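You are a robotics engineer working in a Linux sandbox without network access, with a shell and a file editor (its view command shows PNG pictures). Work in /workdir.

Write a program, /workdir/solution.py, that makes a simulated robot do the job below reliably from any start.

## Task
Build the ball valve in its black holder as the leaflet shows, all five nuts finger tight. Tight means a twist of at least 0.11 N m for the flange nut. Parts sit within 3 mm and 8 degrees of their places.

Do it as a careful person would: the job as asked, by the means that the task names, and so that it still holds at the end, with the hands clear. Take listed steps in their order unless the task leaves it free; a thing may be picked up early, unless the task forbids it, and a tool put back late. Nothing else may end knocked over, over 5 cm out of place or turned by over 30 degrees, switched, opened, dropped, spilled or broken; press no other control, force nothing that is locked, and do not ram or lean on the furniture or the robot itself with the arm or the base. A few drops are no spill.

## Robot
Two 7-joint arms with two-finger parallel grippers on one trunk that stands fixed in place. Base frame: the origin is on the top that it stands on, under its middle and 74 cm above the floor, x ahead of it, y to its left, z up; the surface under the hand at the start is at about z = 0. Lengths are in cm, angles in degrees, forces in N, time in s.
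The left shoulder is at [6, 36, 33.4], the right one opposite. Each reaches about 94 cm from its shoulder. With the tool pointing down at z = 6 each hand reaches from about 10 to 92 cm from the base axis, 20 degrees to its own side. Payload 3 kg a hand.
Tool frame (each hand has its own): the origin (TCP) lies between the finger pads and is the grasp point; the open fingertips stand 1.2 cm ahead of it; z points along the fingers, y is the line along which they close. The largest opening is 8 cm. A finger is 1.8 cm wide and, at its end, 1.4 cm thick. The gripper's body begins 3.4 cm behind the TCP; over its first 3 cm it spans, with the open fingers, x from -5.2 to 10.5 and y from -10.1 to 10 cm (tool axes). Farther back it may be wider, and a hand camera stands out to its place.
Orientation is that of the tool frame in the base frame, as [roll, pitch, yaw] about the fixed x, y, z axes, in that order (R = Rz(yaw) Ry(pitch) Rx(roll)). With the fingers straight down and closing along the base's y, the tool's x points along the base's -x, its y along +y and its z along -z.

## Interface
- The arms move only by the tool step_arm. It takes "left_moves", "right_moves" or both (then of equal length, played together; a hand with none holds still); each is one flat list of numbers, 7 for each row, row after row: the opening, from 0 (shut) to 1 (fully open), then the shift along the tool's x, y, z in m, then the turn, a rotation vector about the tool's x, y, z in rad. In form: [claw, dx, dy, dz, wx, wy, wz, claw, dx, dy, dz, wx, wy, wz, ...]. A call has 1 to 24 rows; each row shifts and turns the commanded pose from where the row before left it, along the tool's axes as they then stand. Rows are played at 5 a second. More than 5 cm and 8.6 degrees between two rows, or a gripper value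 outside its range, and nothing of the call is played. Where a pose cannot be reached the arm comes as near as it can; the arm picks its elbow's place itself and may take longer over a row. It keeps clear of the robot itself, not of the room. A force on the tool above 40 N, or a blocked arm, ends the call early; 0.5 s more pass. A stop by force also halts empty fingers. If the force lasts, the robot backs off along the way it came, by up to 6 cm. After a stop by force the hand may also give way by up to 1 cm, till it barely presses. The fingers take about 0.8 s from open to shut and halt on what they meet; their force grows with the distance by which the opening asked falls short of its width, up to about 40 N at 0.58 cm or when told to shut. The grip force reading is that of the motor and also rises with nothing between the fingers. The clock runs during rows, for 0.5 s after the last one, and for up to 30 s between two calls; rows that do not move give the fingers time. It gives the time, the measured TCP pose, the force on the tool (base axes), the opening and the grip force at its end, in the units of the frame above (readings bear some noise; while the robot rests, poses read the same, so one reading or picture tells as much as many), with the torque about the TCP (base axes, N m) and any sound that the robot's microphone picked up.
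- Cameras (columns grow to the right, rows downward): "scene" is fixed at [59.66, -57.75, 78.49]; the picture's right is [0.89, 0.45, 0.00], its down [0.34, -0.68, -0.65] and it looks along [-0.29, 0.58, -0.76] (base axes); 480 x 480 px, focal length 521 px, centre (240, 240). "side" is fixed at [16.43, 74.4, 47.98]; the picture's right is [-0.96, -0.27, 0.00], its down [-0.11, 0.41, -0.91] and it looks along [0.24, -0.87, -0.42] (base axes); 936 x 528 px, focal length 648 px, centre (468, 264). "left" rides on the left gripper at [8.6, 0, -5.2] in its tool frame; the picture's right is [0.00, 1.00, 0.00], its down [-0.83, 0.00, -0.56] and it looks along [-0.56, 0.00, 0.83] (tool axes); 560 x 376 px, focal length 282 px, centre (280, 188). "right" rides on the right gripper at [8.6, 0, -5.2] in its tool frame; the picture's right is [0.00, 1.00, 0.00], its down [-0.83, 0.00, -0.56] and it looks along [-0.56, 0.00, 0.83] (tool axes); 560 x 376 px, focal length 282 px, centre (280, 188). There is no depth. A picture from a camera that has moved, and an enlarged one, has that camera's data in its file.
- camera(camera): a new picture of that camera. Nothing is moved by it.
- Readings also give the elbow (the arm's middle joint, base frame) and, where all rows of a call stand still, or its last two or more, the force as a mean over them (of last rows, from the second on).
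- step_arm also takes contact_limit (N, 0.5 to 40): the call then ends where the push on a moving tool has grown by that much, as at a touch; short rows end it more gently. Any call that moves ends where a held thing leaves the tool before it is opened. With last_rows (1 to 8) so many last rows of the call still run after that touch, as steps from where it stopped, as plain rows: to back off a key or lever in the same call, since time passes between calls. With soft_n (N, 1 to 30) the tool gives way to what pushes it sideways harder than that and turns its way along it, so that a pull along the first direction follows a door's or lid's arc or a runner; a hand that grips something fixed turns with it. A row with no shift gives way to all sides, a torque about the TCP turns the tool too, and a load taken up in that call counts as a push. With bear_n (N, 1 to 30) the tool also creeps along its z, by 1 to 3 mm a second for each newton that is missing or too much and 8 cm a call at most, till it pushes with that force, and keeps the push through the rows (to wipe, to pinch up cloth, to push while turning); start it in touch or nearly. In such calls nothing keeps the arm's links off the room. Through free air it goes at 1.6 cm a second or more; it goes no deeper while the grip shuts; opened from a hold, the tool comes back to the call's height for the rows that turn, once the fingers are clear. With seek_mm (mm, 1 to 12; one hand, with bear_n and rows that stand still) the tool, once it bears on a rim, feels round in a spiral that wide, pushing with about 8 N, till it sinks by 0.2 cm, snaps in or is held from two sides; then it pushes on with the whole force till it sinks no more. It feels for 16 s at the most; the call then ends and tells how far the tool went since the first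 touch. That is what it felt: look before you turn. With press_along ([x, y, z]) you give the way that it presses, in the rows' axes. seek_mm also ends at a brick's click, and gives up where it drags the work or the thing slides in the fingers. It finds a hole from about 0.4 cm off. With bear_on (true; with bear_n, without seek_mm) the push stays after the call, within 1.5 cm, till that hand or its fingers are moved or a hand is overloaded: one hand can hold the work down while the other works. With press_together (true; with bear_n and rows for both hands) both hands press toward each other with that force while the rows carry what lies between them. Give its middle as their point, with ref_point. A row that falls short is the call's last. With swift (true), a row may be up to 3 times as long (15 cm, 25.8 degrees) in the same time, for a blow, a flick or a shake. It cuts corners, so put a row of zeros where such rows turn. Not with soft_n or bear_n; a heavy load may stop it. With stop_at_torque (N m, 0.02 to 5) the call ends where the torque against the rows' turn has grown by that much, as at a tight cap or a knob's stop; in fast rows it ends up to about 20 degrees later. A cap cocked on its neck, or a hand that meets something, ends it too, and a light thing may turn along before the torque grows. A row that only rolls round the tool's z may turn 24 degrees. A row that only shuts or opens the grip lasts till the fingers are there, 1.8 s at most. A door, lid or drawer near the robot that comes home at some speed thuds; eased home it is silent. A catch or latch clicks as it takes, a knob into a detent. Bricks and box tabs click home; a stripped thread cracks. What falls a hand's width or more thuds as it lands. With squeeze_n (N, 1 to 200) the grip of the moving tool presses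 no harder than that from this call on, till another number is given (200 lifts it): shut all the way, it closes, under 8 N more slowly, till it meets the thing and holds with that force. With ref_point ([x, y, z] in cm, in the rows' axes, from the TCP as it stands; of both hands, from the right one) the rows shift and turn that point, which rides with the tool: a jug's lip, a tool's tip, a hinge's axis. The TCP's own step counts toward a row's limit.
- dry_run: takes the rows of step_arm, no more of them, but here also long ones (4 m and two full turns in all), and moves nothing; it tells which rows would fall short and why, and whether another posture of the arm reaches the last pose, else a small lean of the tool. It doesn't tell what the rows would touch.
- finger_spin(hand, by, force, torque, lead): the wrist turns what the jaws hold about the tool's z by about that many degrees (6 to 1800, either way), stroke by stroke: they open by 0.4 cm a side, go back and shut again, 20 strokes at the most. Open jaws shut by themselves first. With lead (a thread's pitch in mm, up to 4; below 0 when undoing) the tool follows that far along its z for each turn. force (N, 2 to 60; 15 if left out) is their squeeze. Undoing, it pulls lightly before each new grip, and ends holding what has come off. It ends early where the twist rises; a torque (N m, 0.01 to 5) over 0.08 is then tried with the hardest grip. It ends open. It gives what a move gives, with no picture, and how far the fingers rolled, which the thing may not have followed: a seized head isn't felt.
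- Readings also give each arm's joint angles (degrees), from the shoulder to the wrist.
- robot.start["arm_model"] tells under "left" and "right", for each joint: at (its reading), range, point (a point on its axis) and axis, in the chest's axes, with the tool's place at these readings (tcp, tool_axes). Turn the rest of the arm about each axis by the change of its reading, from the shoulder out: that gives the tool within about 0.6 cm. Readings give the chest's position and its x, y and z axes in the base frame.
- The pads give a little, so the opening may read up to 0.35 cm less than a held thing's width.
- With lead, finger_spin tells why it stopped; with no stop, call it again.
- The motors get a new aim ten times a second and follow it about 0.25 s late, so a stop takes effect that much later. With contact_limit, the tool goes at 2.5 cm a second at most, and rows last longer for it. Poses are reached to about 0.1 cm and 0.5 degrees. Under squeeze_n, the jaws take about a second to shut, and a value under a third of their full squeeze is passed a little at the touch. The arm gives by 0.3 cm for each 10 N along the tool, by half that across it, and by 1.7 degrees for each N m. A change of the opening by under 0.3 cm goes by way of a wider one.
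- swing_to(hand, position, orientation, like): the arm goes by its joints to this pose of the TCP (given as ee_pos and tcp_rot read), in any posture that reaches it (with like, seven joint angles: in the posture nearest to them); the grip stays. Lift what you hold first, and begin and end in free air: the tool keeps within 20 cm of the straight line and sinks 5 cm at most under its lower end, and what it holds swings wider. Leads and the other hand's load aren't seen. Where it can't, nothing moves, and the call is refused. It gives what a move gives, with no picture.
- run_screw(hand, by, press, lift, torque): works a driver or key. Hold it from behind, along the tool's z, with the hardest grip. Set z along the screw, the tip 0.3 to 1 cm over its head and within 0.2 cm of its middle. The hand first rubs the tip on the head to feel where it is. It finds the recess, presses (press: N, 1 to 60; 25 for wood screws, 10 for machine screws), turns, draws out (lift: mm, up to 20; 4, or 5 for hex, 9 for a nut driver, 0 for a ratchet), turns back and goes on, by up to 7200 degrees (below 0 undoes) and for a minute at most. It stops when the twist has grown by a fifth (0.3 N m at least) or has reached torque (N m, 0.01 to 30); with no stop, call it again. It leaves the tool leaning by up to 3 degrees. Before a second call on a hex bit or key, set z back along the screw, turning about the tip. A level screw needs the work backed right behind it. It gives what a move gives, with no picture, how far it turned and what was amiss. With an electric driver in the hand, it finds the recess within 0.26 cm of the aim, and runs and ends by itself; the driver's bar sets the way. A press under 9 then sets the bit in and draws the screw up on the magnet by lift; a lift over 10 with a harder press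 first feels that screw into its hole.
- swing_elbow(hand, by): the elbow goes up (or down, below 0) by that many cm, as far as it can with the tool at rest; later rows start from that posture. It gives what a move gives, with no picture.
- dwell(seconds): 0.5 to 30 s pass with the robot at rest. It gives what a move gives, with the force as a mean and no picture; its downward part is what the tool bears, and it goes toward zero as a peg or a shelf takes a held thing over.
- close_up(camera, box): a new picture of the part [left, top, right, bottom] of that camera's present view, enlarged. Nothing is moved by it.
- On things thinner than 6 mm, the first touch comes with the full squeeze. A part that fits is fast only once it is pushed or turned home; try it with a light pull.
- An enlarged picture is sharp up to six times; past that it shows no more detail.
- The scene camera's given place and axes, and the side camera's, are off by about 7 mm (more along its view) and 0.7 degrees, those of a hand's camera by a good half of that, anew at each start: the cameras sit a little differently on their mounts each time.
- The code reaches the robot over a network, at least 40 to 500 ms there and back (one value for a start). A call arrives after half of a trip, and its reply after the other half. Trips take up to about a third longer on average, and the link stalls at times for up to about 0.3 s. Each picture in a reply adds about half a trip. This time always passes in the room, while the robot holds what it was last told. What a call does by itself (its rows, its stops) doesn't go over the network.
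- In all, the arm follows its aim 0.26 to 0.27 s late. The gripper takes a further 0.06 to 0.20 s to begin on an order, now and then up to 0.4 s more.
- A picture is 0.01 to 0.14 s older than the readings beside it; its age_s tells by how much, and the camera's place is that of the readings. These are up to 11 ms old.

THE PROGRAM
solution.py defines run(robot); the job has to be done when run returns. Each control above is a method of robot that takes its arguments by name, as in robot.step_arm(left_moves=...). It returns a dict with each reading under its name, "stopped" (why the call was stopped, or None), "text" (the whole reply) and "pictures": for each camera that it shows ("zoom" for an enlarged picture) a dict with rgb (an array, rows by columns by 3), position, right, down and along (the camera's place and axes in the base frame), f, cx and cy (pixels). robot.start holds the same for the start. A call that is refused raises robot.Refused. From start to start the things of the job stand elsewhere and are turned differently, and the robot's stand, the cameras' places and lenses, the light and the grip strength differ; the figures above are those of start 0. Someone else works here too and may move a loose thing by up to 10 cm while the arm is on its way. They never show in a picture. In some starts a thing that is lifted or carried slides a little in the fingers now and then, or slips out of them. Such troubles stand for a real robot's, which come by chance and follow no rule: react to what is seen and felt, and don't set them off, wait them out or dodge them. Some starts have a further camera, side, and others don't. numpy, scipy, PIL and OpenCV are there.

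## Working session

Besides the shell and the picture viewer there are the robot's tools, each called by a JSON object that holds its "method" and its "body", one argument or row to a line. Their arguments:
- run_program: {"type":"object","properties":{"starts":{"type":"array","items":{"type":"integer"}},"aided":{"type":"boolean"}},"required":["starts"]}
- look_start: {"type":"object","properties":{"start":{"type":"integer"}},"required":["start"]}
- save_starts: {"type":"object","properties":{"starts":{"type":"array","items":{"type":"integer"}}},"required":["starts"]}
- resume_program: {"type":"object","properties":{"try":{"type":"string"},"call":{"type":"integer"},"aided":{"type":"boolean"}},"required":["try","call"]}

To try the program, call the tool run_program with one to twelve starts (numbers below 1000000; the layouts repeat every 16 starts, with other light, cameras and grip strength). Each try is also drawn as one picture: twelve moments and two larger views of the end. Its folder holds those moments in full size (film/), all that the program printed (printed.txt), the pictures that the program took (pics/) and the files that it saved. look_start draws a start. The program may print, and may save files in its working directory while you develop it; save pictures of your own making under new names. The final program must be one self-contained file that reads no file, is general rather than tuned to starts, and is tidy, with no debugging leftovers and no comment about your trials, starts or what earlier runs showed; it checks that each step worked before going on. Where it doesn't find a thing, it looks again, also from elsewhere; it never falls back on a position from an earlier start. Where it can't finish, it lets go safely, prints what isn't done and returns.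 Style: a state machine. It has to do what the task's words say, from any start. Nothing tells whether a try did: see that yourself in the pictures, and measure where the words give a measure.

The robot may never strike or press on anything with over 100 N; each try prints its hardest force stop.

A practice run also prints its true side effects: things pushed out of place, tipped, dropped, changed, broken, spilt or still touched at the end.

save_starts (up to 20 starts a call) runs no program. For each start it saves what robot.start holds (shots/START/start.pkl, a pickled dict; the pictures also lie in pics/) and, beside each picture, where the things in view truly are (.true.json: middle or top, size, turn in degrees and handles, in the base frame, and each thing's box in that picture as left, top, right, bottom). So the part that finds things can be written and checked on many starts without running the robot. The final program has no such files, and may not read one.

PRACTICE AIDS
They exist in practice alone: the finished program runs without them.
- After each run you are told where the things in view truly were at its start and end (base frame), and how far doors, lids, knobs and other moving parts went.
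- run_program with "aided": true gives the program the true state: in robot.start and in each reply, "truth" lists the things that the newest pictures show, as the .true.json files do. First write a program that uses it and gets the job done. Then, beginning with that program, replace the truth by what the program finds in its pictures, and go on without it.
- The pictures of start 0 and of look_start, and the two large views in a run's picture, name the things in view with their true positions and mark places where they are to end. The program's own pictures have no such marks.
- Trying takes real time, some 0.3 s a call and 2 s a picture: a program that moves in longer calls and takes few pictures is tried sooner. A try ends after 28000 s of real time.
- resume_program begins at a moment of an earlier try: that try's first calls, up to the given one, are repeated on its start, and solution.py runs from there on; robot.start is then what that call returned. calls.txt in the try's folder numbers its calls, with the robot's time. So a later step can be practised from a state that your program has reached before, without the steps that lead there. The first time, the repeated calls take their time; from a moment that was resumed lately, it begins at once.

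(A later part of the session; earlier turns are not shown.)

```bash
cd /workdir && cat src/a_head.py src/b_shapes.py src/c_parts.py
```

```text
"""Assemble the ball valve in its holder with two arms.

Lengths are in cm and angles in degrees.  Poses are 4 x 4 matrices in the base frame.
"""
import functools
import itertools
from dataclasses import dataclass, field, replace

import cv2
import numpy as np
from scipy import ndimage
from scipy.spatial.transform import Rotation

# ---------------------------------------------------------------- geometry

X, Y, Z = np.eye(3)


def unit(v):
    v = np.asarray(v, float)
    return v / np.maximum(np.linalg.norm(v, axis=-1, keepdims=True), 1e-12)


def frame(origin=(0, 0, 0), rotation=None):
    pose = np.eye(4)
    pose[:3, 3] = origin
    if rotation is not None:
        pose[:3, :3] = rotation
    return pose


def shift(x=0.0, y=0.0, z=0.0):
    return frame((x, y, z))


def turn(axis, degrees):
    return frame(rotation=cv2.Rodrigues(unit(axis) * np.radians(degrees))[0])


def inverse(pose):
    return frame(-pose[:3, :3].T @ pose[:3, 3], pose[:3, :3].T)


def apply(pose, points):
    return np.asarray(points, float) @ pose[:3, :3].T + pose[:3, 3]


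def rotvec(rotation):
    return Rotation.from_matrix(rotation[:3, :3]).as_rotvec()


def angle_of(rotation):
    return np.degrees(np.arccos(np.clip((np.trace(rotation[:3, :3]) - 1) / 2, -1, 1)))


def angle_between(a, b):
    return np.degrees(np.arccos(np.clip(unit(a) @ unit(b), -1, 1)))


def yaw_of(pose):
    return np.degrees(np.arctan2(pose[1, 0], pose[0, 0]))


def tilt_of(pose):
    return angle_between(pose[:3, 2], Z)


def wrap(degrees, period=360.0):
    return (degrees + period / 2) % period - period / 2


def distance(a, b):
    return float(np.linalg.norm(a[:3, 3] - b[:3, 3]))


def align(a, b):
    """The shortest turn that takes direction a to direction b."""
    axis = np.cross(a, b)
    if np.linalg.norm(axis) < 1e-9:
        axis = np.cross(a, X if abs(a[0]) < 0.9 else Y)
    return turn(axis, angle_between(a, b))


def nudged(pose, step):
    """The pose shifted by step[:3] and turned about its origin by step[3:] (rad), in base axes."""
    return frame(pose[:3, 3] + step[:3], cv2.Rodrigues(np.array(step[3:], float))[0] @ pose[:3, :3])


def between(a, b, share):
    return nudged(a, share * np.r_[b[:3, 3] - a[:3, 3], rotvec(b[:3, :3] @ a[:3, :3].T)])


# ---------------------------------------------------------------- shapes


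class Outline:
    """A convex polygon grown by a radius: a circle, a rounded rectangle or a hexagon."""

    def __init__(self, corners, radius=0.0):
        self.corners = np.array(corners, float).reshape(-1, 2)
        self.radius = radius
        sides = np.roll(self.corners, -1, axis=0) - self.corners
        self.normals = unit(sides[:, ::-1] * [1, -1])

    def depth(self, xy):
        """How far points lie inside; negative outside."""
        if len(self.corners) == 1:
            return self.radius - np.hypot(xy[..., 0] - self.corners[0, 0], xy[..., 1] - self.corners[0, 1])
        beyond = xy @ self.normals.T - (self.corners * self.normals).sum(1)
        if self.radius == 0:
            return -beyond.max(-1)
        return self.radius - np.linalg.norm(np.maximum(beyond, 0), axis=-1) - np.minimum(beyond.max(-1), 0)

    def sample(self, spacing):
        """Points along the outline and their outward normals."""
        if len(self.corners) == 1:
            angles = np.linspace(0, 2 * np.pi, 4 * max(4, round(1.57 * self.radius / spacing)), endpoint=False)
            normals = np.c_[np.cos(angles), np.sin(angles)]
            return self.corners + self.radius * normals, normals
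        points, normals = [], []
        for a, b, n, n_next in zip(self.corners, np.roll(self.corners, -1, axis=0),
                                   self.normals, np.roll(self.normals, -1, axis=0)):
            count = max(2, round(np.linalg.norm(b - a) / spacing))
            for share in (np.arange(count) + 0.5) / count:
                points.append(a + share * (b - a) + self.radius * n)
                normals.append(n)
            count = round(1.57 * self.radius / spacing)
            for share in (np.arange(count) + 0.5) / max(count, 1):
                normals.append(unit(n + share * (n_next - n)))
                points.append(b + self.radius * normals[-1])
        return np.array(points), np.array(normals)

    def ridges(self, eye):
        """Where the upright edges of its prism stand as seen from the eye, and their normals."""
        if self.radius == 0:
            return self.corners, unit(self.normals + np.roll(self.normals, 1, axis=0))
        sight = self.corners - eye
        bearing = np.arctan2(sight[:, 1], sight[:, 0])
        swept = wrap(bearing - bearing[0], 2 * np.pi)
        outer = np.array([np.argmax(swept), np.argmin(swept)])
        graze = np.arcsin(np.minimum(self.radius / np.linalg.norm(sight[outer], axis=1), 1))
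        angles = bearing[outer] + np.array([1, -1]) * (np.pi / 2 + graze)
        normals = np.c_[np.cos(angles), np.sin(angles)]
        return self.corners[outer] + self.radius * normals, normals


def circle(diameter, x=0.0, y=0.0):
    return Outline([x, y], diameter / 2)


def rectangle(length, width, radius=0.0, x=0.0, y=0.0):
    a, b = length / 2 - radius, width / 2 - radius
    return Outline(np.array([[a, -b], [a, b], [-a, b], [-a, -b]]) + [x, y], radius)


def hexagon(flats):
    angles = np.radians(np.arange(6) * 60)
    return Outline(np.c_[np.cos(angles), np.sin(angles)] * flats / np.sqrt(3))


@dataclass
class Slab:
    """An outline drawn out from z = low to z = high, less its holes.

    edges names those that show in a picture: t(op), b(ottom), s(ides) and h(oles).
    """
    outline: Outline
    low: float
    high: float
    holes: tuple = ()
    edges: str = "tbsh"
    pose: np.ndarray = field(default_factory=lambda: np.eye(4))

    def depth(self, points):
        local = apply(inverse(self.pose), points)
        depth = np.minimum(local[..., 2] - self.low, self.high - local[..., 2])
        depth = np.minimum(depth, self.outline.depth(local[..., :2]))
        for hole in self.holes:
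            depth = np.minimum(depth, -hole.depth(local[..., :2]))
        return depth

    def hides(self, points, eye):
        """Which of the points this slab hides from the eye."""
        back = inverse(self.pose)
        start = apply(back, points)
        ray = unit(apply(back, eye) - start)
        slope = np.where(np.abs(ray[:, 2]) < 1e-6, 1e-6, ray[:, 2])
        limits = (np.array([[self.low + 0.02], [self.high - 0.02]]) - start[:, 2]) / slope
        middle = self.outline.corners.mean(0)
        size = np.linalg.norm(self.outline.corners[0] - middle) + self.outline.radius
        level = np.maximum((ray[:, :2] ** 2).sum(1), 1e-6)
        nearest = ((middle - start[:, :2]) * ray[:, :2]).sum(1) / level
        near = np.maximum(np.maximum(limits.min(0), nearest - size / np.sqrt(level)), 0.03)
        far = np.minimum(limits.max(0), nearest + size / np.sqrt(level))
        hidden = far > near
        steps = near[hidden, None] + (far - near)[hidden, None] * np.linspace(0, 1, 15)
        xy = start[hidden, None, :2] + steps[..., None] * ray[hidden, None, :2]
        inside = self.outline.depth(xy) > 0.015
        for hole in self.holes:
            inside &= hole.depth(xy) < -0.015
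        hidden[hidden] = inside.any(1)
        return hidden

    def hull(self, spacing=0.25):
        """Points round its top and its bottom."""
        xy = self.outline.sample(spacing)[0] if self.outline.radius else self.outline.corners
        return apply(self.pose, np.vstack([np.c_[xy, np.full(len(xy), z)] for z in (self.low, self.high)]))

    def rims(self, spacing):
        """Points, tangents, side normals and face normals of the level edges."""
        found = []
        outlines = [(self.outline, 1, "t" in self.edges, "b" in self.edges)]
        outlines += [(hole, -1, "h" in self.edges, "h" in self.edges and "b" in self.edges) for hole in self.holes]
        for outline, outward, top, bottom in outlines:
            xy, normals = outline.sample(spacing)
            zeros = np.zeros(len(xy))
            for shown, z, face in ((top, self.high, 1), (bottom, self.low, -1)):
                if shown:
                    found.append(np.stack([np.c_[xy, zeros + z], np.c_[-normals[:, 1], normals[:, 0], zeros],
                                           np.c_[outward * normals, zeros], np.outer(zeros + face, Z)]))
        return self._placed(found)

    def uprights(self, eye, spacing):
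        """The same for the upright edges, which depend on where the eye is."""
        found = []
        if "s" in self.edges:
            count = max(1, round((self.high - self.low) / spacing))
            heights = self.low + (np.arange(count) + 0.5) / count * (self.high - self.low)
            local_eye = apply(inverse(self.pose), eye)[:2]
            if self.outline.depth(local_eye) < 0:
                for xy, normal in zip(*self.outline.ridges(local_eye)):
                    found.append(np.array([[[*xy, z], Z, [*normal, 0], unit([*(local_eye - xy), 0])]
                                           for z in heights]).transpose(1, 0, 2))
        return self._placed(found)

    def _placed(self, found):
        edges = np.concatenate(found + [np.zeros((4, 0, 3))], axis=1) @ self.pose[:3, :3].T
        edges[0] += self.pose[:3, 3]
        return edges


class Shape:
    """A rigid body made of slabs."""

    def __init__(self, slabs, spacing=0.15):
        self.slabs = self.solids = slabs
        self.spacing = spacing
        self.rims = np.concatenate([slab.rims(spacing) for slab in slabs], axis=1)

    def depth(self, points):
        return np.max([slab.depth(points) for slab in self.solids], axis=0)

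    def hides(self, points, eye):
        return np.any([slab.hides(points, eye) for slab in self.slabs], axis=0)

    def contours(self, eye):
        return [slab.uprights(eye, self.spacing) for slab in self.slabs]

    def edges(self, eye):
        """Points and tangents of the edges that show from the eye, all in the body's frame."""
        points, tangents, sides, faces = np.concatenate([self.rims] + self.contours(eye), axis=1)
        sight = eye - points
        facing = ((sight * sides).sum(1) > 0) | ((sight * faces).sum(1) > 0)
        points, tangents = points[facing], tangents[facing]
        shown = ~self.hides(points, eye)
        return points[shown], tangents[shown]


class BallShape(Shape):
    """Slabs around a sphere that is bored along x."""

    def __init__(self, slabs, radius, bore):
        super().__init__(slabs)
        self.radius = radius
        self.flat = np.sqrt(radius ** 2 - bore ** 2 / 4)
        self.solids = slabs + [Slab(circle(2 * radius), -1.4, 1.4)]
        for side in (90, -90):
            rim = Slab(circle(2 * radius), 0, self.flat, (circle(bore),), "h", turn(Y, side)).rims(self.spacing)
            rim[2] = rim[0]
            self.rims = np.concatenate([self.rims, rim], axis=1)

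    def hides(self, points, eye):
        ray = unit(eye - points)
        nearest = points + ray * np.maximum(-(points * ray).sum(1), 0)[:, None]
        inside = np.linalg.norm(nearest, axis=1) < self.radius - 0.02
        return super().hides(points, eye) | (inside & (np.abs(nearest[:, 0]) < self.flat))

    def contours(self, eye):
        axes = align(Z, unit(eye))[:3, :3]
        rise = min(self.radius / np.linalg.norm(eye), 0.9)
        around = circle(2).sample(self.spacing / self.radius)[1]
        normals = np.c_[around * np.sqrt(1 - rise ** 2), np.full(len(around), rise)] @ axes.T
        tangents = np.c_[-around[:, 1], around[:, 0], np.zeros(len(around))] @ axes.T
        facing = np.outer(np.where(np.abs(normals[:, 0]) * self.radius < self.flat, 1, -1), eye)
        return super().contours(eye) + [np.stack([self.radius * normals, tangents, facing, facing])]


# ---------------------------------------------------------------- the holder, its trays and the leaflet
# The holder's frame: x along the pipe, y toward the leaflet, z = 0 on the table.

CORNERS = ((1, 1), (-1, -1), (1, -1), (-1, 1))
STUDS = [(3.5 * a, 1.9 * b) for a, b in CORNERS]
FLANGE = rectangle(9, 5.6, 0.95)
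ON_SIDE = turn(Y, 90)


def holder_shape(outlines):
    """The holder with the housing; without outlines, only its round marks count as edges."""
    top = "t" if outlines else ""
    cavity = (rectangle(4.75, 4.2),)
    return Shape([
        Slab(rectangle(15.8, 9.8), 0, 1.3, edges=top),
        Slab(rectangle(5.8, 5.2), 1.3, 5.6, cavity, ""),
        Slab(FLANGE, 5.55, 6.25, cavity, top + "h" * outlines),
        Slab(hexagon(3.2), 2.4, 5.9, edges="", pose=shift(z=4) @ ON_SIDE),
        Slab(hexagon(3.2), -5.9, -2.4, edges="", pose=shift(z=4) @ ON_SIDE),
        Slab(circle(1.38), 1.3, 2.1, edges="t"),
        *[Slab(circle(0.97, 6.8 * a, 3.8 * b), 1.3, 1.35, edges="t") for a, b in CORNERS],
        *[Slab(circle(0.8, *stud), 6.3, 8.55, edges="s") for stud in STUDS],
        *[Slab(circle(0.6, *stud), 8.5, 8.72, edges="t") for stud in STUDS],
    ], 0.3 if outlines else 0.12)


HOLDER, HOLDER_MARKS = holder_shape(True), holder_shape(False)


def fittings(*entries):
    return Shape([Slab(outline, 0.8, top) for outline, top in entries], 1.0)


SEAT_RACKS, BALL_CUP = ((-16.5, -6.5), (-23, -6.5)), (-31, -6.5)
TRAYS = Shape([Slab(rectangle(26, 23, x=x), 0, 0.8) for x in (-25.5, 25.5)], 1.0)
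RACKS = fittings((rectangle(4.2, 4.6, 0.3, *BALL_CUP), 4.6), *[(rectangle(1.7, 4.9, 0.3, *at), 2.1) for at in SEAT_RACKS])
PEGS = fittings(*[(rectangle(0.6, 4, 0, x, 4), 1.7) for x in (-29.6, -24.4)],
                (circle(1.5, -16.5, 1), 1.6), (circle(1.15, -16.5, 1), 2.15),
                (circle(1.2, -16.5, 7.5), 1.6), (circle(0.7, -16.5, 7.5), 2.05),
                *[(circle(0.7, 15.9 + 4.8 * k, 1.5), 1.25) for k in range(5)],
                *[(circle(1.1, x, -6), 1.2) for x in (29, 34.5)],
                *[(rectangle(0.6, 1.6, 0, x, 7.75), 1.6) for x in (19, 28.5)],
                *[(circle(0.7, x + 12.2 * a, 10.7 * b), 0.85) for x in (-25.5, 25.5) for a, b in CORNERS])

# The leaflet's frame lies in the middle of its lower edge.
LEAFLET = Shape([Slab(rectangle(42, 30, y=15), -0.3, 0, edges="t", pose=turn(X, 60))], 1.0)
LEAFLET_STAND = Shape([Slab(rectangle(42, 19.5 - y, y=(19.5 + y) / 2), 0, min(1.9 * y + 1.9, 27), edges="")
                       for y in range(14)], 2.0)

# ---------------------------------------------------------------- the robot's own bodies


def block(x, y, z):
    return Slab(rectangle(x[1] - x[0], y[1] - y[0], 0, np.mean(x), np.mean(y)), *z, edges="")


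def finger_blocks(opening):
    return [block((-half, half), sorted((side * opening / 2, side * (opening / 2 + thickness))), z)
            for side in (1, -1)
            for half, thickness, z in ((0.9, 1.2, (-0.6, 1.2)), (1.0, 2.0, (-2.2, -0.6)), (1.1, 2.6, (-3.6, -2.2)))]


HAND_BLOCKS = [
    block((-2.1, 2.1), (-10.1, 10.1), (-6, -3.5)), block((-3.2, 3.2), (-10.1, 10.1), (-11, -6)),
    block((-5.2, -2.8), (-1.6, 1.6), (-8, -4.5)),
    block((2, 8), (-0.8, 0.8), (-9.5, -6.6)), block((7.5, 10.8), (-1.4, 1.4), (-8.2, -4.9)),
    block((-4.6, 4.6), (-4.6, 4.6), (-16, -11)), block((-7.5, 7.5), (-7.5, 7.5), (-30, -15)),
]
CAMERA = frame((8.63, 0, -5.15), np.array([[0, 1, 0], [-0.8267, 0, -0.5627], [-0.5627, 0, 0.8267]]).T)
TRUNK = Shape([Slab(circle(10), 0, 8), block((-8, 6.5), (-4, 4), (7, 10)), Slab(circle(5), 0, 60)], 2.0)
ARM_FOOT = Shape([Slab(rectangle(24, 19, 7, x=-4), 0, 6), Slab(circle(14), 0, 45)], 2.0)

# ---------------------------------------------------------------- the loose parts


@dataclass(eq=False)
class Kind:
    """One sort of part.  Its frame stands upright, with the origin where the part is best recognised."""
    name: str
    colour: str
    shape: Shape
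    twins: list  # turns that leave the part looking the same
    rests: list  # attitudes in which it may be found
    clarity: float  # the share of its edges that a picture usually bears out
    grain: float = 0.07  # how finely its edges are searched for

    @property
    def reach(self):
        return float(np.linalg.norm(self.shape.rims[0], axis=1).max())

    def lowest(self, pose):
        return float(apply(pose, self.shape.rims[0])[:, 2].min())


def spun(attitudes, step, period=360):
    return [turn(Z, yaw) @ attitude for attitude in attitudes for yaw in np.arange(0, period, step)]


def ring(name, colour, diameter, bore, height, clarity):
    shape = Shape([Slab(circle(diameter), -height / 2, height / 2, (circle(bore),), "th" + "bs" * (height > 0.5))], 0.1)
    return Kind(name, colour, shape, spun([UPRIGHT, FLIPPED], 15),
                [UPRIGHT] + spun([turn(Y, 20), turn(Y, 40)], 30) + spun([ON_SIDE] * (height > 0.5), 20, 180), clarity)


UPRIGHT, FLIPPED = np.eye(4), turn(X, 180)
STUD_HOLES = [circle(0.93, *stud) for stud in STUDS]

SEAT = Kind("seat", "white",
            Shape([Slab(rectangle(3.8, 3.8, 0.58), -0.31, 0.31, (circle(2.25),), pose=ON_SIDE)]),
            spun([turn(X, roll) for roll in (0, 90, 180, 270)], 180),
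            spun([UPRIGHT], 10, 180) + spun([ON_SIDE], 10, 90), 0.68, 0.1)
BALL = Kind("ball", "steel",
            BallShape([Slab(circle(0.93), -2.39, -1.8, edges="bs"), Slab(circle(1.75), 1.4, 1.83, edges="t"),
                       Slab(circle(1.19), 1.83, 6.54, edges="ts"), Slab(rectangle(0.81, 0.81), 6.54, 7.46, edges="ts"),
                       Slab(circle(0.77), 7.46, 9.15, edges="ts")], 1.81, 1.97),
            spun([UPRIGHT], 180),
            spun([UPRIGHT], 15, 180) + spun([turn(Y, 99) @ turn(Z, roll) for roll in (0, 90)], 7.5), 0.55, 0.14)
THRUST_WASHER = ring("thrust washer", "black", 2.2, 1.3, 0.27, 0.78)
GASKET = Kind("gasket", "green",
              Shape([Slab(FLANGE, -0.1, 0.1, (rectangle(4.5, 3.92), *STUD_HOLES), "th")], 0.2),
              spun([UPRIGHT, FLIPPED], 180), spun([UPRIGHT, turn(Y, 11), turn(Y, -11)], 7.5, 180), 0.8, 0.15)
BONNET = Kind("bonnet", "brass",
              Shape([Slab(FLANGE, -0.75, 0, STUD_HOLES), Slab(circle(2.8), 0, 2.25, (circle(2.06),), "tsh")], 0.2),
              spun([UPRIGHT], 180), spun([UPRIGHT], 7.5, 180), 0.66, 0.15)
NUT = Kind("nut", "steel",
           Shape([Slab(circle(1.66), -0.6, -0.5, (circle(0.87),), "tbh"),
                  Slab(hexagon(1.3), -0.5, 0.55, (circle(0.87),), "tsh")], 0.1),
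           spun([UPRIGHT], 60),
           spun([UPRIGHT, FLIPPED], 15, 60) + spun([turn(Y, 101) @ turn(Z, 30)], 15)
           + spun([turn(Y, 38) @ turn(Z, roll) for roll in (0, 30)], 30), 0.63)
PACKING_RING = ring("packing ring", "white", 2.0, 1.27, 0.74, 0.85)
BUSH = Kind("gland bush", "brass",
            Shape([Slab(circle(1.88), -0.65, -0.15, edges="bs"), Slab(circle(2.73), -0.15, 0.62, (circle(1.25),))], 0.1),
            spun([UPRIGHT], 15), [UPRIGHT, FLIPPED] + spun([turn(Y, 20), turn(Y, 40), ON_SIDE], 30), 0.83)
HUB = -7.32
LEVER = Kind("lever", "red",
             Shape([Slab(rectangle(7.72, 1.93, 0.25), -0.26, 0.26, edges="tb"),
                    Slab(rectangle(3.2, 1.58, x=-5), -0.18, 0.18, edges="t"),
                    Slab(circle(2.56, HUB), -0.49, 0.49, (rectangle(0.86, 0.86, x=HUB),))], 0.15),
             [UPRIGHT, FLIPPED], spun([UPRIGHT, turn(X, 28), turn(X, -28)], 7.5), 0.7, 0.15)
STEEL_WASHER = ring("steel washer", "steel", 2.15, 0.95, 0.2, 0.85)
KINDS = (SEAT, BALL, THRUST_WASHER, GASKET, BONNET, NUT, PACKING_RING, BUSH, LEVER, STEEL_WASHER)
```

```bash
cd /workdir && cat src/d_vision.py src/e_finding.py
```

```text
# ---------------------------------------------------------------- pictures and edge fitting


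class View:
    """A picture and its camera's pose.

    Pixels that bulky things cover are masked out; blockers are bodies close to what is looked at.
    """

    def __init__(self, picture, mount=None):
        self.rgb = np.ascontiguousarray(picture["rgb"])
        self.f = picture["f"]
        self.centre = np.array([picture["cx"], picture["cy"]]) - 0.5
        axes = np.column_stack([picture["right"], picture["down"], picture["along"]])
        self.reported = frame(picture["position"], Rotation.from_matrix(axes).as_matrix())
        self.pose = self.reported if mount is None else self.reported @ mount
        self.size = np.array(self.rgb.shape[1::-1])
        self.masked = np.zeros(self.rgb.shape[:2], np.uint8)
        self.blockers = []
        self._gradients, self._responses = {}, {}

    @property
    def eye(self):
        return self.pose[:3, 3]

    def project(self, points):
        local = (np.asarray(points, float) - self.eye) @ self.pose[:3, :3]
        return local[..., :2] / np.maximum(local[..., 2:], 1e-3) * self.f + self.centre

    def ray(self, pixels):
        xy = (np.asarray(pixels, float) - self.centre) / self.f
        return np.concatenate([xy, np.ones_like(xy[..., :1])], axis=-1) @ self.pose[:3, :3].T

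    def on_level(self, pixels, z):
        ray = self.ray(pixels)
        return self.eye + ray * (z - self.eye[2]) / np.minimum(ray[..., 2:], -1e-3)

    def scale(self, point):
        """Pixels to the cm at a point."""
        return self.f / max((point - self.eye) @ self.pose[:3, 2], 1.0)

    def silhouette(self, slabs, pose):
        covered = np.zeros_like(self.masked)
        for slab in slabs:
            points = apply(pose, slab.hull())
            ahead = (points - self.eye) @ self.pose[:3, 2]
            if ahead.max() > 1:
                farthest = points[np.argmax(ahead)]
                share = np.clip((ahead.max() - 1) / np.maximum(ahead.max() - ahead, 1e-6), 0, 1)
                pixels = self.project(farthest + share[:, None] * (points - farthest))
                cv2.fillConvexPoly(covered, cv2.convexHull(np.round(pixels).astype(np.int32)), 1)
        return covered

    def mask(self, slabs, pose, margin=0):
        """Mask what the slabs cover, and so many pixels round it."""
        self.masked |= cv2.dilate(self.silhouette(slabs, pose), np.ones((2 * margin + 1,) * 2, np.uint8))

    def shows(self, points, margin=3):
        pixels = self.project(points)
        shown = ((pixels > margin) & (pixels < self.size - 1 - margin)).all(-1)
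        shown[shown] = self.masked[tuple(pixels[shown].astype(int).T[::-1])] == 0
        for shape, pose in self.blockers:
            back = inverse(pose)
            shown[shown] = ~shape.hides(apply(back, points[shown]), apply(back, self.eye))
        return shown

    def rgb_at(self, points):
        return self.rgb[tuple(np.round(self.project(points)).astype(int).T[::-1])].astype(np.float32)

    def colours(self, rgb):
        """Which of these pixels of the picture are plainly green, red or of brass."""
        sample = self.rgb[::8, ::8].astype(np.float32) + 6
        red, green, blue = np.moveaxis(rgb.astype(np.float32) + 6, -1, 0)
        blue = blue * np.clip(np.median(sample[..., 1] / sample[..., 2]), 0.8, 1.15)
        is_red = (red > 1.7 * green) & (green < 1.35 * blue)
        return {"green": (green > 1.15 * blue) & (green > 1.25 * red),
                "red": is_red,
                "brass": (red > 1.35 * blue) & (red > 0.85 * green) & ~is_red}

    def gradients(self, blur, zoom=1.0):
        if (blur, zoom) not in self._gradients:
            image = np.sqrt(self.rgb.astype(np.float32) + 8) * 20
            image = cv2.GaussianBlur(cv2.resize(image, None, fx=zoom, fy=zoom, interpolation=cv2.INTER_AREA), (0, 0), blur)
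            self._gradients[blur, zoom] = [cv2.Sobel(image, cv2.CV_32F, *order) * (blur / 8) for order in ((1, 0), (0, 1))]
        return self._gradients[blur, zoom]

    def responses(self, zoom):
        """For eight directions, how surely an edge runs across each pixel of the shrunken picture."""
        if zoom not in self._responses:
            gx, gy = self.gradients(0.9, zoom)
            xx, xy, yy = (gx * gx).sum(-1), (gx * gy).sum(-1), (gy * gy).sum(-1)
            maps = []
            for angle in np.arange(8) * np.pi / 8:
                c, s = float(np.cos(angle)), float(np.sin(angle))
                strength = np.sqrt(np.maximum(4 * (c * c * xx + 2 * c * s * xy + s * s * yy) - 3 * (xx + yy), 0))
                worth = strength / (strength + 6)
                maps.append(np.pad(worth - 0.5 * cv2.blur(worth, (9, 9)), 1))
            self._responses[zoom] = np.array(maps)
        return self._responses[zoom]

    def sweep(self, shape, pose, offsets, grain):
        """The summed edge response of the shape at each offset from the pose, and its number of points."""
        points, _, normals = self.model_edges(shape, pose)
        step = len(points) // 120 + 1
        zoom = min(1.0, round(1 / (grain * self.scale(pose[:3, 3])), 1) or 0.1)
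        maps = self.responses(zoom)
        direction = np.round(np.arctan2(normals[::step, 1], normals[::step, 0]) * 8 / np.pi).astype(int) % 8
        local = ((points[::step] - self.eye) @ self.pose[:3, :3]).astype(np.float32)
        moved = (offsets @ self.pose[:3, :3]).astype(np.float32)
        gain = np.float32(self.f * zoom) / np.maximum(local[:, 2, None] + moved[:, 2], 1)
        column, row = (np.clip((local[:, k, None] + moved[:, k]) * gain + float((self.centre[k] + 0.5) * zoom + 1),
                               0, maps.shape[2 - k] - 1).astype(np.int32) for k in (0, 1))
        index = (direction[:, None] * maps.shape[1] + row) * maps.shape[2] + column
        return maps.ravel()[index].sum(0) * step, len(points)

    def edge_strength(self, pixels, normals, blur):
        """The contrast across the normals at these pixels (n, k, 2), less that along them."""
        gx, gy = (cv2.remap(g, pixels.astype(np.float32), None, cv2.INTER_LINEAR) for g in self.gradients(blur))
        nx, ny = normals[:, 0, None, None], normals[:, 1, None, None]
        across = ((gx * nx + gy * ny) ** 2).sum(-1)
        along = ((gy * nx - gx * ny) ** 2).sum(-1)
        return np.sqrt(np.maximum(across - 3 * along, 0))

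    def model_edges(self, shape, pose):
        """The shape's edge points that show here, their pixels and their normals in the picture."""
        points, tangents = shape.edges(apply(inverse(pose), self.eye))
        points, tangents = apply(pose, points), tangents @ pose[:3, :3].T
        shown = self.shows(points)
        points, tangents = points[shown], tangents[shown]
        pixels = self.project(points)
        direction = unit(self.project(points + 0.01 * tangents) - pixels)
        return points, pixels, direction[:, ::-1] * [1, -1]

    def match(self, pixels, normals, reach):
        """For each model edge, the offset of the likeliest picture edge within reach, and its weight."""
        blur = 1.0 if reach < 8 else 1.6
        offsets = np.linspace(-reach, reach, 2 * int(np.ceil(reach / blur * 1.5)) + 1)
        strength = self.edge_strength(pixels[:, None] + offsets[:, None] * normals[:, None], normals, blur)
        before, here, after = strength[:, :-2], strength[:, 1:-1], strength[:, 2:]
        worth = here / (here + 6) * (here > before) * (here >= after) * (here > 0.8)
        best = np.argmax(worth * np.exp(-(offsets[1:-1] / reach) ** 2), axis=1)
        rows = np.arange(len(pixels))
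        a, b, c = before[rows, best], here[rows, best], after[rows, best]
        fine = np.clip((c - a) / (2 * np.maximum(2 * b - a - c, 1e-6)), -0.5, 0.5)
        return offsets[best + 1] + fine * (offsets[1] - offsets[0]), worth[rows, best]

    def sensitivity(self, points, normals):
        """How many pixels each edge moves along its normal per cm that its point moves."""
        local = (points - self.eye) @ self.pose[:3, :3]
        inward = -(normals * local[:, :2]).sum(1) / local[:, 2]
        return np.c_[normals, inward] * (self.f / local[:, 2:]) @ self.pose[:3, :3].T


def grid(radius, step, heights=(0.0,)):
    """Offsets that fill a level disc at each of the heights."""
    ticks = np.arange(-round(radius / step), round(radius / step) + 1) * step
    offsets = np.array(list(itertools.product(ticks, ticks, heights)))
    return offsets[np.hypot(offsets[:, 0], offsets[:, 1]) <= radius + step / 2]


def search(shape, poses, views, offsets, grain):
    """Each pose moved by the offset that best puts its edges on those in the views; the best comes first."""
    found = []
    for pose in poses:
        sums, counts = zip(*(view.sweep(shape, pose, offsets, grain) for view in views))
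        scores = (np.sum(sums, axis=0) - 0.1 * sum(counts)) / np.sqrt(sum(counts) + 20)
        found.append((float(scores.max()), frame(offsets[np.argmax(scores)]) @ pose))
    return sorted(found, key=lambda entry: -entry[0])


def fit(shape, pose, views, spread, reaches=(0.3, 0.2, 0.12, 0.07, 0.05), prior=None):
    """Pull the shape's edges onto those in the views.

    spread gives how far the pose may plausibly lie from the prior: three shifts (cm) and three turns
    (degrees) along the base axes, or a 6 x 6 matrix whose columns are such steps (cm and rad).
    """
    prior = pose if prior is None else prior
    if np.ndim(spread) == 1:
        spread = np.diag(np.r_[spread[:3], np.radians(spread[3:])])
    for reach in reaches:
        blocks = []
        for view in views:
            points, pixels, normals = view.model_edges(shape, pose)
            if len(points) >= 5:
                limit = max(2.5, reach * view.scale(pose[:3, 3]))
                offsets, worth = view.match(pixels, normals, limit)
                gain = view.sensitivity(points, normals)
                slopes = np.c_[gain, np.cross(points - pose[:3, 3], gain)]
                blocks.append(np.c_[np.c_[slopes, offsets] / limit, worth])
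        if not blocks:
            break
        rows = np.vstack(blocks)
        moved = np.r_[pose[:3, 3] - prior[:3, 3], rotvec(pose @ inverse(prior))]
        amounts = robust_solve(rows[:, :6] @ spread, rows[:, 6] + rows[:, :6] @ moved, rows[:, 7], rows[:, 6])
        pose = nudged(prior, spread @ amounts)
    return pose


def robust_solve(slopes, offsets, worth, misfit):
    """Least squares that shrugs off stray matches; each unknown has a prior of one."""
    for width in (1.0, 0.6, 0.4, 0.3, 0.25):
        weights = 4 * worth / (1 + (misfit / width) ** 2) ** 1.5
        normal = slopes.T @ (slopes * weights[:, None]) + np.eye(slopes.shape[1])
        amounts = np.linalg.solve(normal, slopes.T @ (weights * offsets))
        misfit = offsets - slopes @ amounts
    return amounts


def support(shape, pose, views, slack=0.04):
    """The share of the shape's visible edges that the views bear out."""
    found = []
    for view in views:
        points, pixels, normals = view.model_edges(shape, pose)
        if len(points) >= 5:
            limit = max(1.0, slack * view.scale(pose[:3, 3]))
            offsets, worth = view.match(pixels, normals, 2 * limit + 1)
            found.append(np.minimum(2.5 * worth, 1) * np.exp(-(offsets / limit) ** 4 / 2))
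    found = np.concatenate(found + [np.zeros(5)])
    return float(found.mean())


def calibrate(views, holder):
    """Find each hand camera's true mount and the holder's pose from each hand's views of the holder."""
    hands = list(views)
    guesses = [holder @ turn(Z, degrees) for degrees in (-3, -1.5, 0, 1.5, 3)]
    marks = HOLDER.rims[0, ::5]
    seen = {}
    for view in itertools.chain(*views.values()):
        view.pose = view.reported
        pose = search(HOLDER, guesses, [view], grid(2.0, 0.15), 0.15)[0][1]
        pose = fit(HOLDER_MARKS, pose, [view], (0.3, 0.3, 0.6, 1, 1, 1), (0.25, 0.15, 0.1))
        seen[view] = view.project(apply(pose, marks))
    spread = np.r_[1, 1, 0, 0, 0, 0.05, np.tile(np.repeat([0.5, 0.01], 3), len(hands))]
    steps, guess = np.zeros(len(spread)), holder
    for reach in (None, None, 0.15, 0.1, 0.07, 0.05, 0.05):
        blocks = []
        for k, hand in enumerate(hands):
            for view in views[hand]:
                view.pose = view.reported @ nudged(np.eye(4), steps[6 * k + 6:6 * k + 12])
                limit = max(2.5, (reach or 0.3) * view.scale(holder[:3, 3]))
                if reach:
                    points, pixels, normals = view.model_edges(HOLDER_MARKS, holder)
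                    offsets, worth = view.match(pixels, normals, limit)
                else:
                    points, normals = np.repeat(apply(holder, marks), 2, axis=0), np.tile(np.eye(2), (len(marks), 1))
                    offsets = (seen[view] - view.project(points[::2])).ravel()
                    worth = np.ones(len(points))
                gain = view.sensitivity(points, normals)
                slopes = np.zeros((len(points), len(spread)))
                slopes[:, :6] = np.c_[gain, np.cross(points - holder[:3, 3], gain)]
                slopes[:, 6 * k + 6:6 * k + 12] = -np.c_[gain @ view.pose[:3, :3],
                                                         np.cross(points - view.eye, gain) @ view.pose[:3, :3]]
                blocks.append(np.c_[np.c_[slopes, offsets] / limit, worth])
        rows = np.vstack(blocks)
        slopes, offsets, worth = rows[:, :-2], rows[:, -2], rows[:, -1]
        steps = spread * robust_solve(slopes * spread, offsets + slopes @ steps, worth, offsets * bool(reach))
        holder = nudged(guess, steps[:6])
    return {hand: nudged(np.eye(4), steps[6 * k + 6:6 * k + 12]) for k, hand in enumerate(hands)}, holder


def locate(kind, views, point, radius, ground):
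    """The pose of a part of this kind near the point, and the merit of that find."""
    radius += 0.25 * min(kind.reach - 1, 3)
    heights = np.arange(0, 1.7, 2.5 * kind.grain) if len(views) > 1 else (0.0, 0.8)
    floor = ground.height(point + grid(radius + 1, 1.0)).min()
    poses = [shift(*point[:2], floor - kind.lowest(rest)) @ rest for rest in kind.rests]
    found = search(kind.shape, poses, views, grid(radius, 2 * kind.grain, heights), 1.5 * kind.grain)
    spread = (0.2, 0.2, 0.3, 12, 12, 12) if len(views) > 1 else (0.2, 0.2, 0.1, 4, 4, 12)
    tilts = [round(tilt_of(pose)) for _, pose in found]
    leaders = [pose for k, (_, pose) in enumerate(found) if k < 3 or tilts[k] not in tilts[:k]]
    return best_fit(kind, leaders, views, spread)


def best_fit(kind, poses, views, spread):
    reaches = kind.grain * np.array([3, 2.2, 1.5, 1, 0.7])
    fits = [fit(kind.shape, pose, views, spread, reaches) for pose in poses]
    return max(((pose, merit(kind, pose, views)) for pose in fits), key=lambda entry: entry[1])


def merit(kind, pose, views):
    """About 1 where the views show such a part in that pose, and well under 0.7 where they do not."""
    shown = max(view.shows(apply(pose, kind.shape.rims[0, ::3])).mean() for view in views)
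    worth = support(kind.shape, pose, views) / kind.clarity * min(1.0, shown / 0.35)
    return worth if has_colour(kind, pose, views) else 0.6 * worth


def has_colour(kind, pose, views):
    """Whether the part's faces have its colour.  Brass may flare up white, and steel mirrors anything."""
    points, _, sides, faces = kind.shape.rims
    shades, shares = [], []
    for view in views:
        eye = apply(inverse(pose), view.eye)
        facing = ((eye - points) * faces).sum(1) > 0
        inner = apply(pose, (points - 0.18 * sides)[facing])
        outer = pose[:3, 3] + np.pad(circle(2 * kind.reach + 1).sample(0.5)[0], ((0, 0), (0, 1)))
        inner, outer = (view.rgb_at(spots[view.shows(spots)]) for spots in (inner, outer))
        if len(inner) > 5:
            shades.append(np.median(inner.sum(1)) / np.median(outer.sum(1)) if len(outer) > 5 else 1.0)
            shares.append({name: pixels.mean() for name, pixels in view.colours(inner).items()})
    if not shades:
        return False
    strongest = {name: max(share[name] for share in shares) for name in shares[0]}
    if kind.colour in strongest:
        return strongest[kind.colour] > 0.3 or (kind.colour == "brass" and min(shades) > 1.25)
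    if max(strongest.values()) > 0.5:
        return False
    return (max(shades) < 0.75) == (kind.colour == "black") or kind in (NUT, BALL)


def settled(kind, pose, views, ground):
    """The pose made exact if the part plainly stands flat on a level surface."""
    under = ground.height(apply(pose, kind.shape.rims[0]))
    for rest in (UPRIGHT, FLIPPED):
        tilt = align((pose @ rest)[:3, 2], Z)
        level = frame(pose[:3, 3], (tilt @ pose)[:3, :3])
        level[2, 3] += under.max() - kind.lowest(level)
        if np.ptp(under) < 0.1 and angle_of(tilt) < 20 / np.sqrt(kind.reach) and distance(level, pose) < 0.3:
            level, worth = best_fit(kind, [level], views, (0.2, 0.2, 0.02, 0, 0, 10))
            if worth > merit(kind, pose, views) - 0.12:
                return level
    return pose


def blobs(view, colour, least_area, height):
    """The middles of the patches of this colour that are at least so many square cm, the largest first."""
    mask = view.colours(cv2.blur(view.rgb, (3, 3)))[colour].astype(np.uint8) & (1 - view.masked)
    _, _, stats, middles = cv2.connectedComponentsWithStats(cv2.morphologyEx(mask, cv2.MORPH_CLOSE, np.ones((5, 5))))
    points = view.on_level(middles[1:], height)
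    areas = stats[1:, cv2.CC_STAT_AREA] / np.array([view.scale(point) ** 2 for point in points])
    return [points[k] for k in np.argsort(-areas) if areas[k] > least_area]


def knots(view):
    """Points of the table round which edges run every way, each with its strength."""
    scale = view.scale(view.on_level(view.centre, 1.0))
    zoom = min(1.0, round(10 / scale, 1))
    gx, gy = view.gradients(0.9, zoom)
    damping = 1 / (np.sqrt((gx * gx + gy * gy).sum(-1)) + 3)
    xx, xy, yy = (cv2.GaussianBlur((a * b).sum(-1) * damping, (0, 0), 0.7 * scale * zoom)
                  for a, b in ((gx, gx), (gx, gy), (gy, gy)))
    strength = (xx + yy) / 2 - np.hypot((xx - yy) / 2, xy)
    peaks = (strength == ndimage.maximum_filter(strength, int(1.1 * scale * zoom) | 1)) & (strength > 1.2)
    points = view.on_level((np.argwhere(peaks)[:, ::-1] + 0.5) / zoom - 0.5, 1.2)
    shown = view.shows(points, 8)
    return list(zip(strength[peaks][shown], points[shown]))


@dataclass(eq=False)
class Spot:
    """Something that lies about: for each kind that it might be, its pose and the merit of that guess."""
    point: np.ndarray
    guesses: dict
    examined: bool = False

    LUMP = Shape([Slab(circle(1.5), -0.6, 0.4)])

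    @property
    def kind(self):
        best = max(self.guesses, key=self.merit)
        return best if self.merit(best) > 0.7 else None

    @property
    def pose(self):
        return frame(self.point) if self.kind is None else self.guesses[self.kind][0]

    @property
    def body(self):
        return self.LUMP if self.kind is None else self.kind.shape, self.pose

    def merit(self, kind):
        return self.guesses[kind][1] if kind in self.guesses else 0.0

    def promise(self, kind):
        return 1.6 * self.merit(kind) - 0.6 * max(map(self.merit, self.guesses))

    def covers(self, point, margin):
        shape, pose = self.body
        return shape.depth(apply(inverse(pose), point * [1, 1, 0] + np.outer(np.arange(0, 12, 0.3), Z))).max() > -margin


def guess(kinds, views, point, radius, ground):
    return Spot(point, {kind: locate(kind, views, point, radius, ground) for kind in kinds})


def find_spots(views, area, known, wanted, ground):
    """The spots in these views that are not known yet, as guesses among the wanted kinds.

    area holds points that cover the part of the table that counts.
    """
    def showing(point):
        shown = [view for view in views if view.shows(point[None], 8)[0]]
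        return sorted(shown, key=lambda view: np.linalg.norm(view.project(point) - view.centre))[:2]

    def strongest_knots():
        return sorted((knot for view in views for knot in knots(view)
                       if np.linalg.norm(area - knot[1], axis=1).min() < 3), key=lambda knot: -knot[0])

    found = []
    for kind in [kind for kind in (GASKET, LEVER, BONNET) if kind in wanted]:
        if kind is BONNET:
            points = [point for _, point in strongest_knots()]
        else:
            points = [point for view in views for point in blobs(view, kind.colour, 5, 1.3)[:1]]
        spots = [guess([kind], showing(point), point, 1.5, ground) for point in points[:25] if showing(point)]
        best = max(spots, key=lambda spot: spot.merit(kind), default=None)
        if best and best.kind:
            found.append(best)
            for view in views:
                view.mask(kind.shape.solids, best.pose, 3)
    small = [kind for kind in wanted if kind not in (GASKET, LEVER, BONNET)]
    for strength, point in strongest_knots():
        kinds = small if strength > 3 else [kind for kind in small if kind is STEEL_WASHER]
        if kinds and not any(spot.covers(point, 0.5) for spot in known + found):
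            found.append(guess(kinds, showing(point), point, 1.2, ground))
    return found


def find_holder(view):
    """The holder's pose, with its y axis away from the robot, or None."""
    brightness = view.rgb.max(-1).astype(np.float32)

    def surroundings(point):
        pixels = view.project(point * [1, 1, 0] + np.c_[circle(11).sample(0.5)[0], np.ones(68)])
        return np.percentile(cv2.remap(brightness, pixels[None].astype(np.float32), None, cv2.INTER_LINEAR,
                                       borderMode=cv2.BORDER_REPLICATE), 30)

    found = [search(HOLDER, [shift(*point[:2]) @ turn(Z, yaw) for yaw in range(0, 180, 6)], [view], grid(4, 0.3), 0.25)[0]
             for point in sorted(blobs(view, "brass", 8, 4.5), key=surroundings)[:3]]
    if not found:
        return None
    pose = fit(HOLDER, max(found, key=lambda entry: entry[0])[1], [view], (0.5, 0.5, 0, 0, 0, 4), (0.6, 0.4, 0.3))
    if support(HOLDER, pose, [view], 0.25) < 0.6:
        return None
    return pose if pose[:2, 1] @ pose[:2, 3] > 0 else pose @ turn(Z, 180)


def find_leaflet(views, holder):
    """The leaflet's pose behind the holder, or None."""
    guesses = [holder @ shift(y=20) @ turn(Z, yaw) for yaw in np.arange(-16, 17, 2)]
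    pose = search(LEAFLET, guesses, views, grid(17, 0.5), 0.5)[0][1]
    pose = fit(LEAFLET, pose, views, (1, 1, 0, 0, 0, 2), (0.8, 0.5, 0.4))
    return pose if support(LEAFLET, pose, views, 0.4) > 0.5 else None
```

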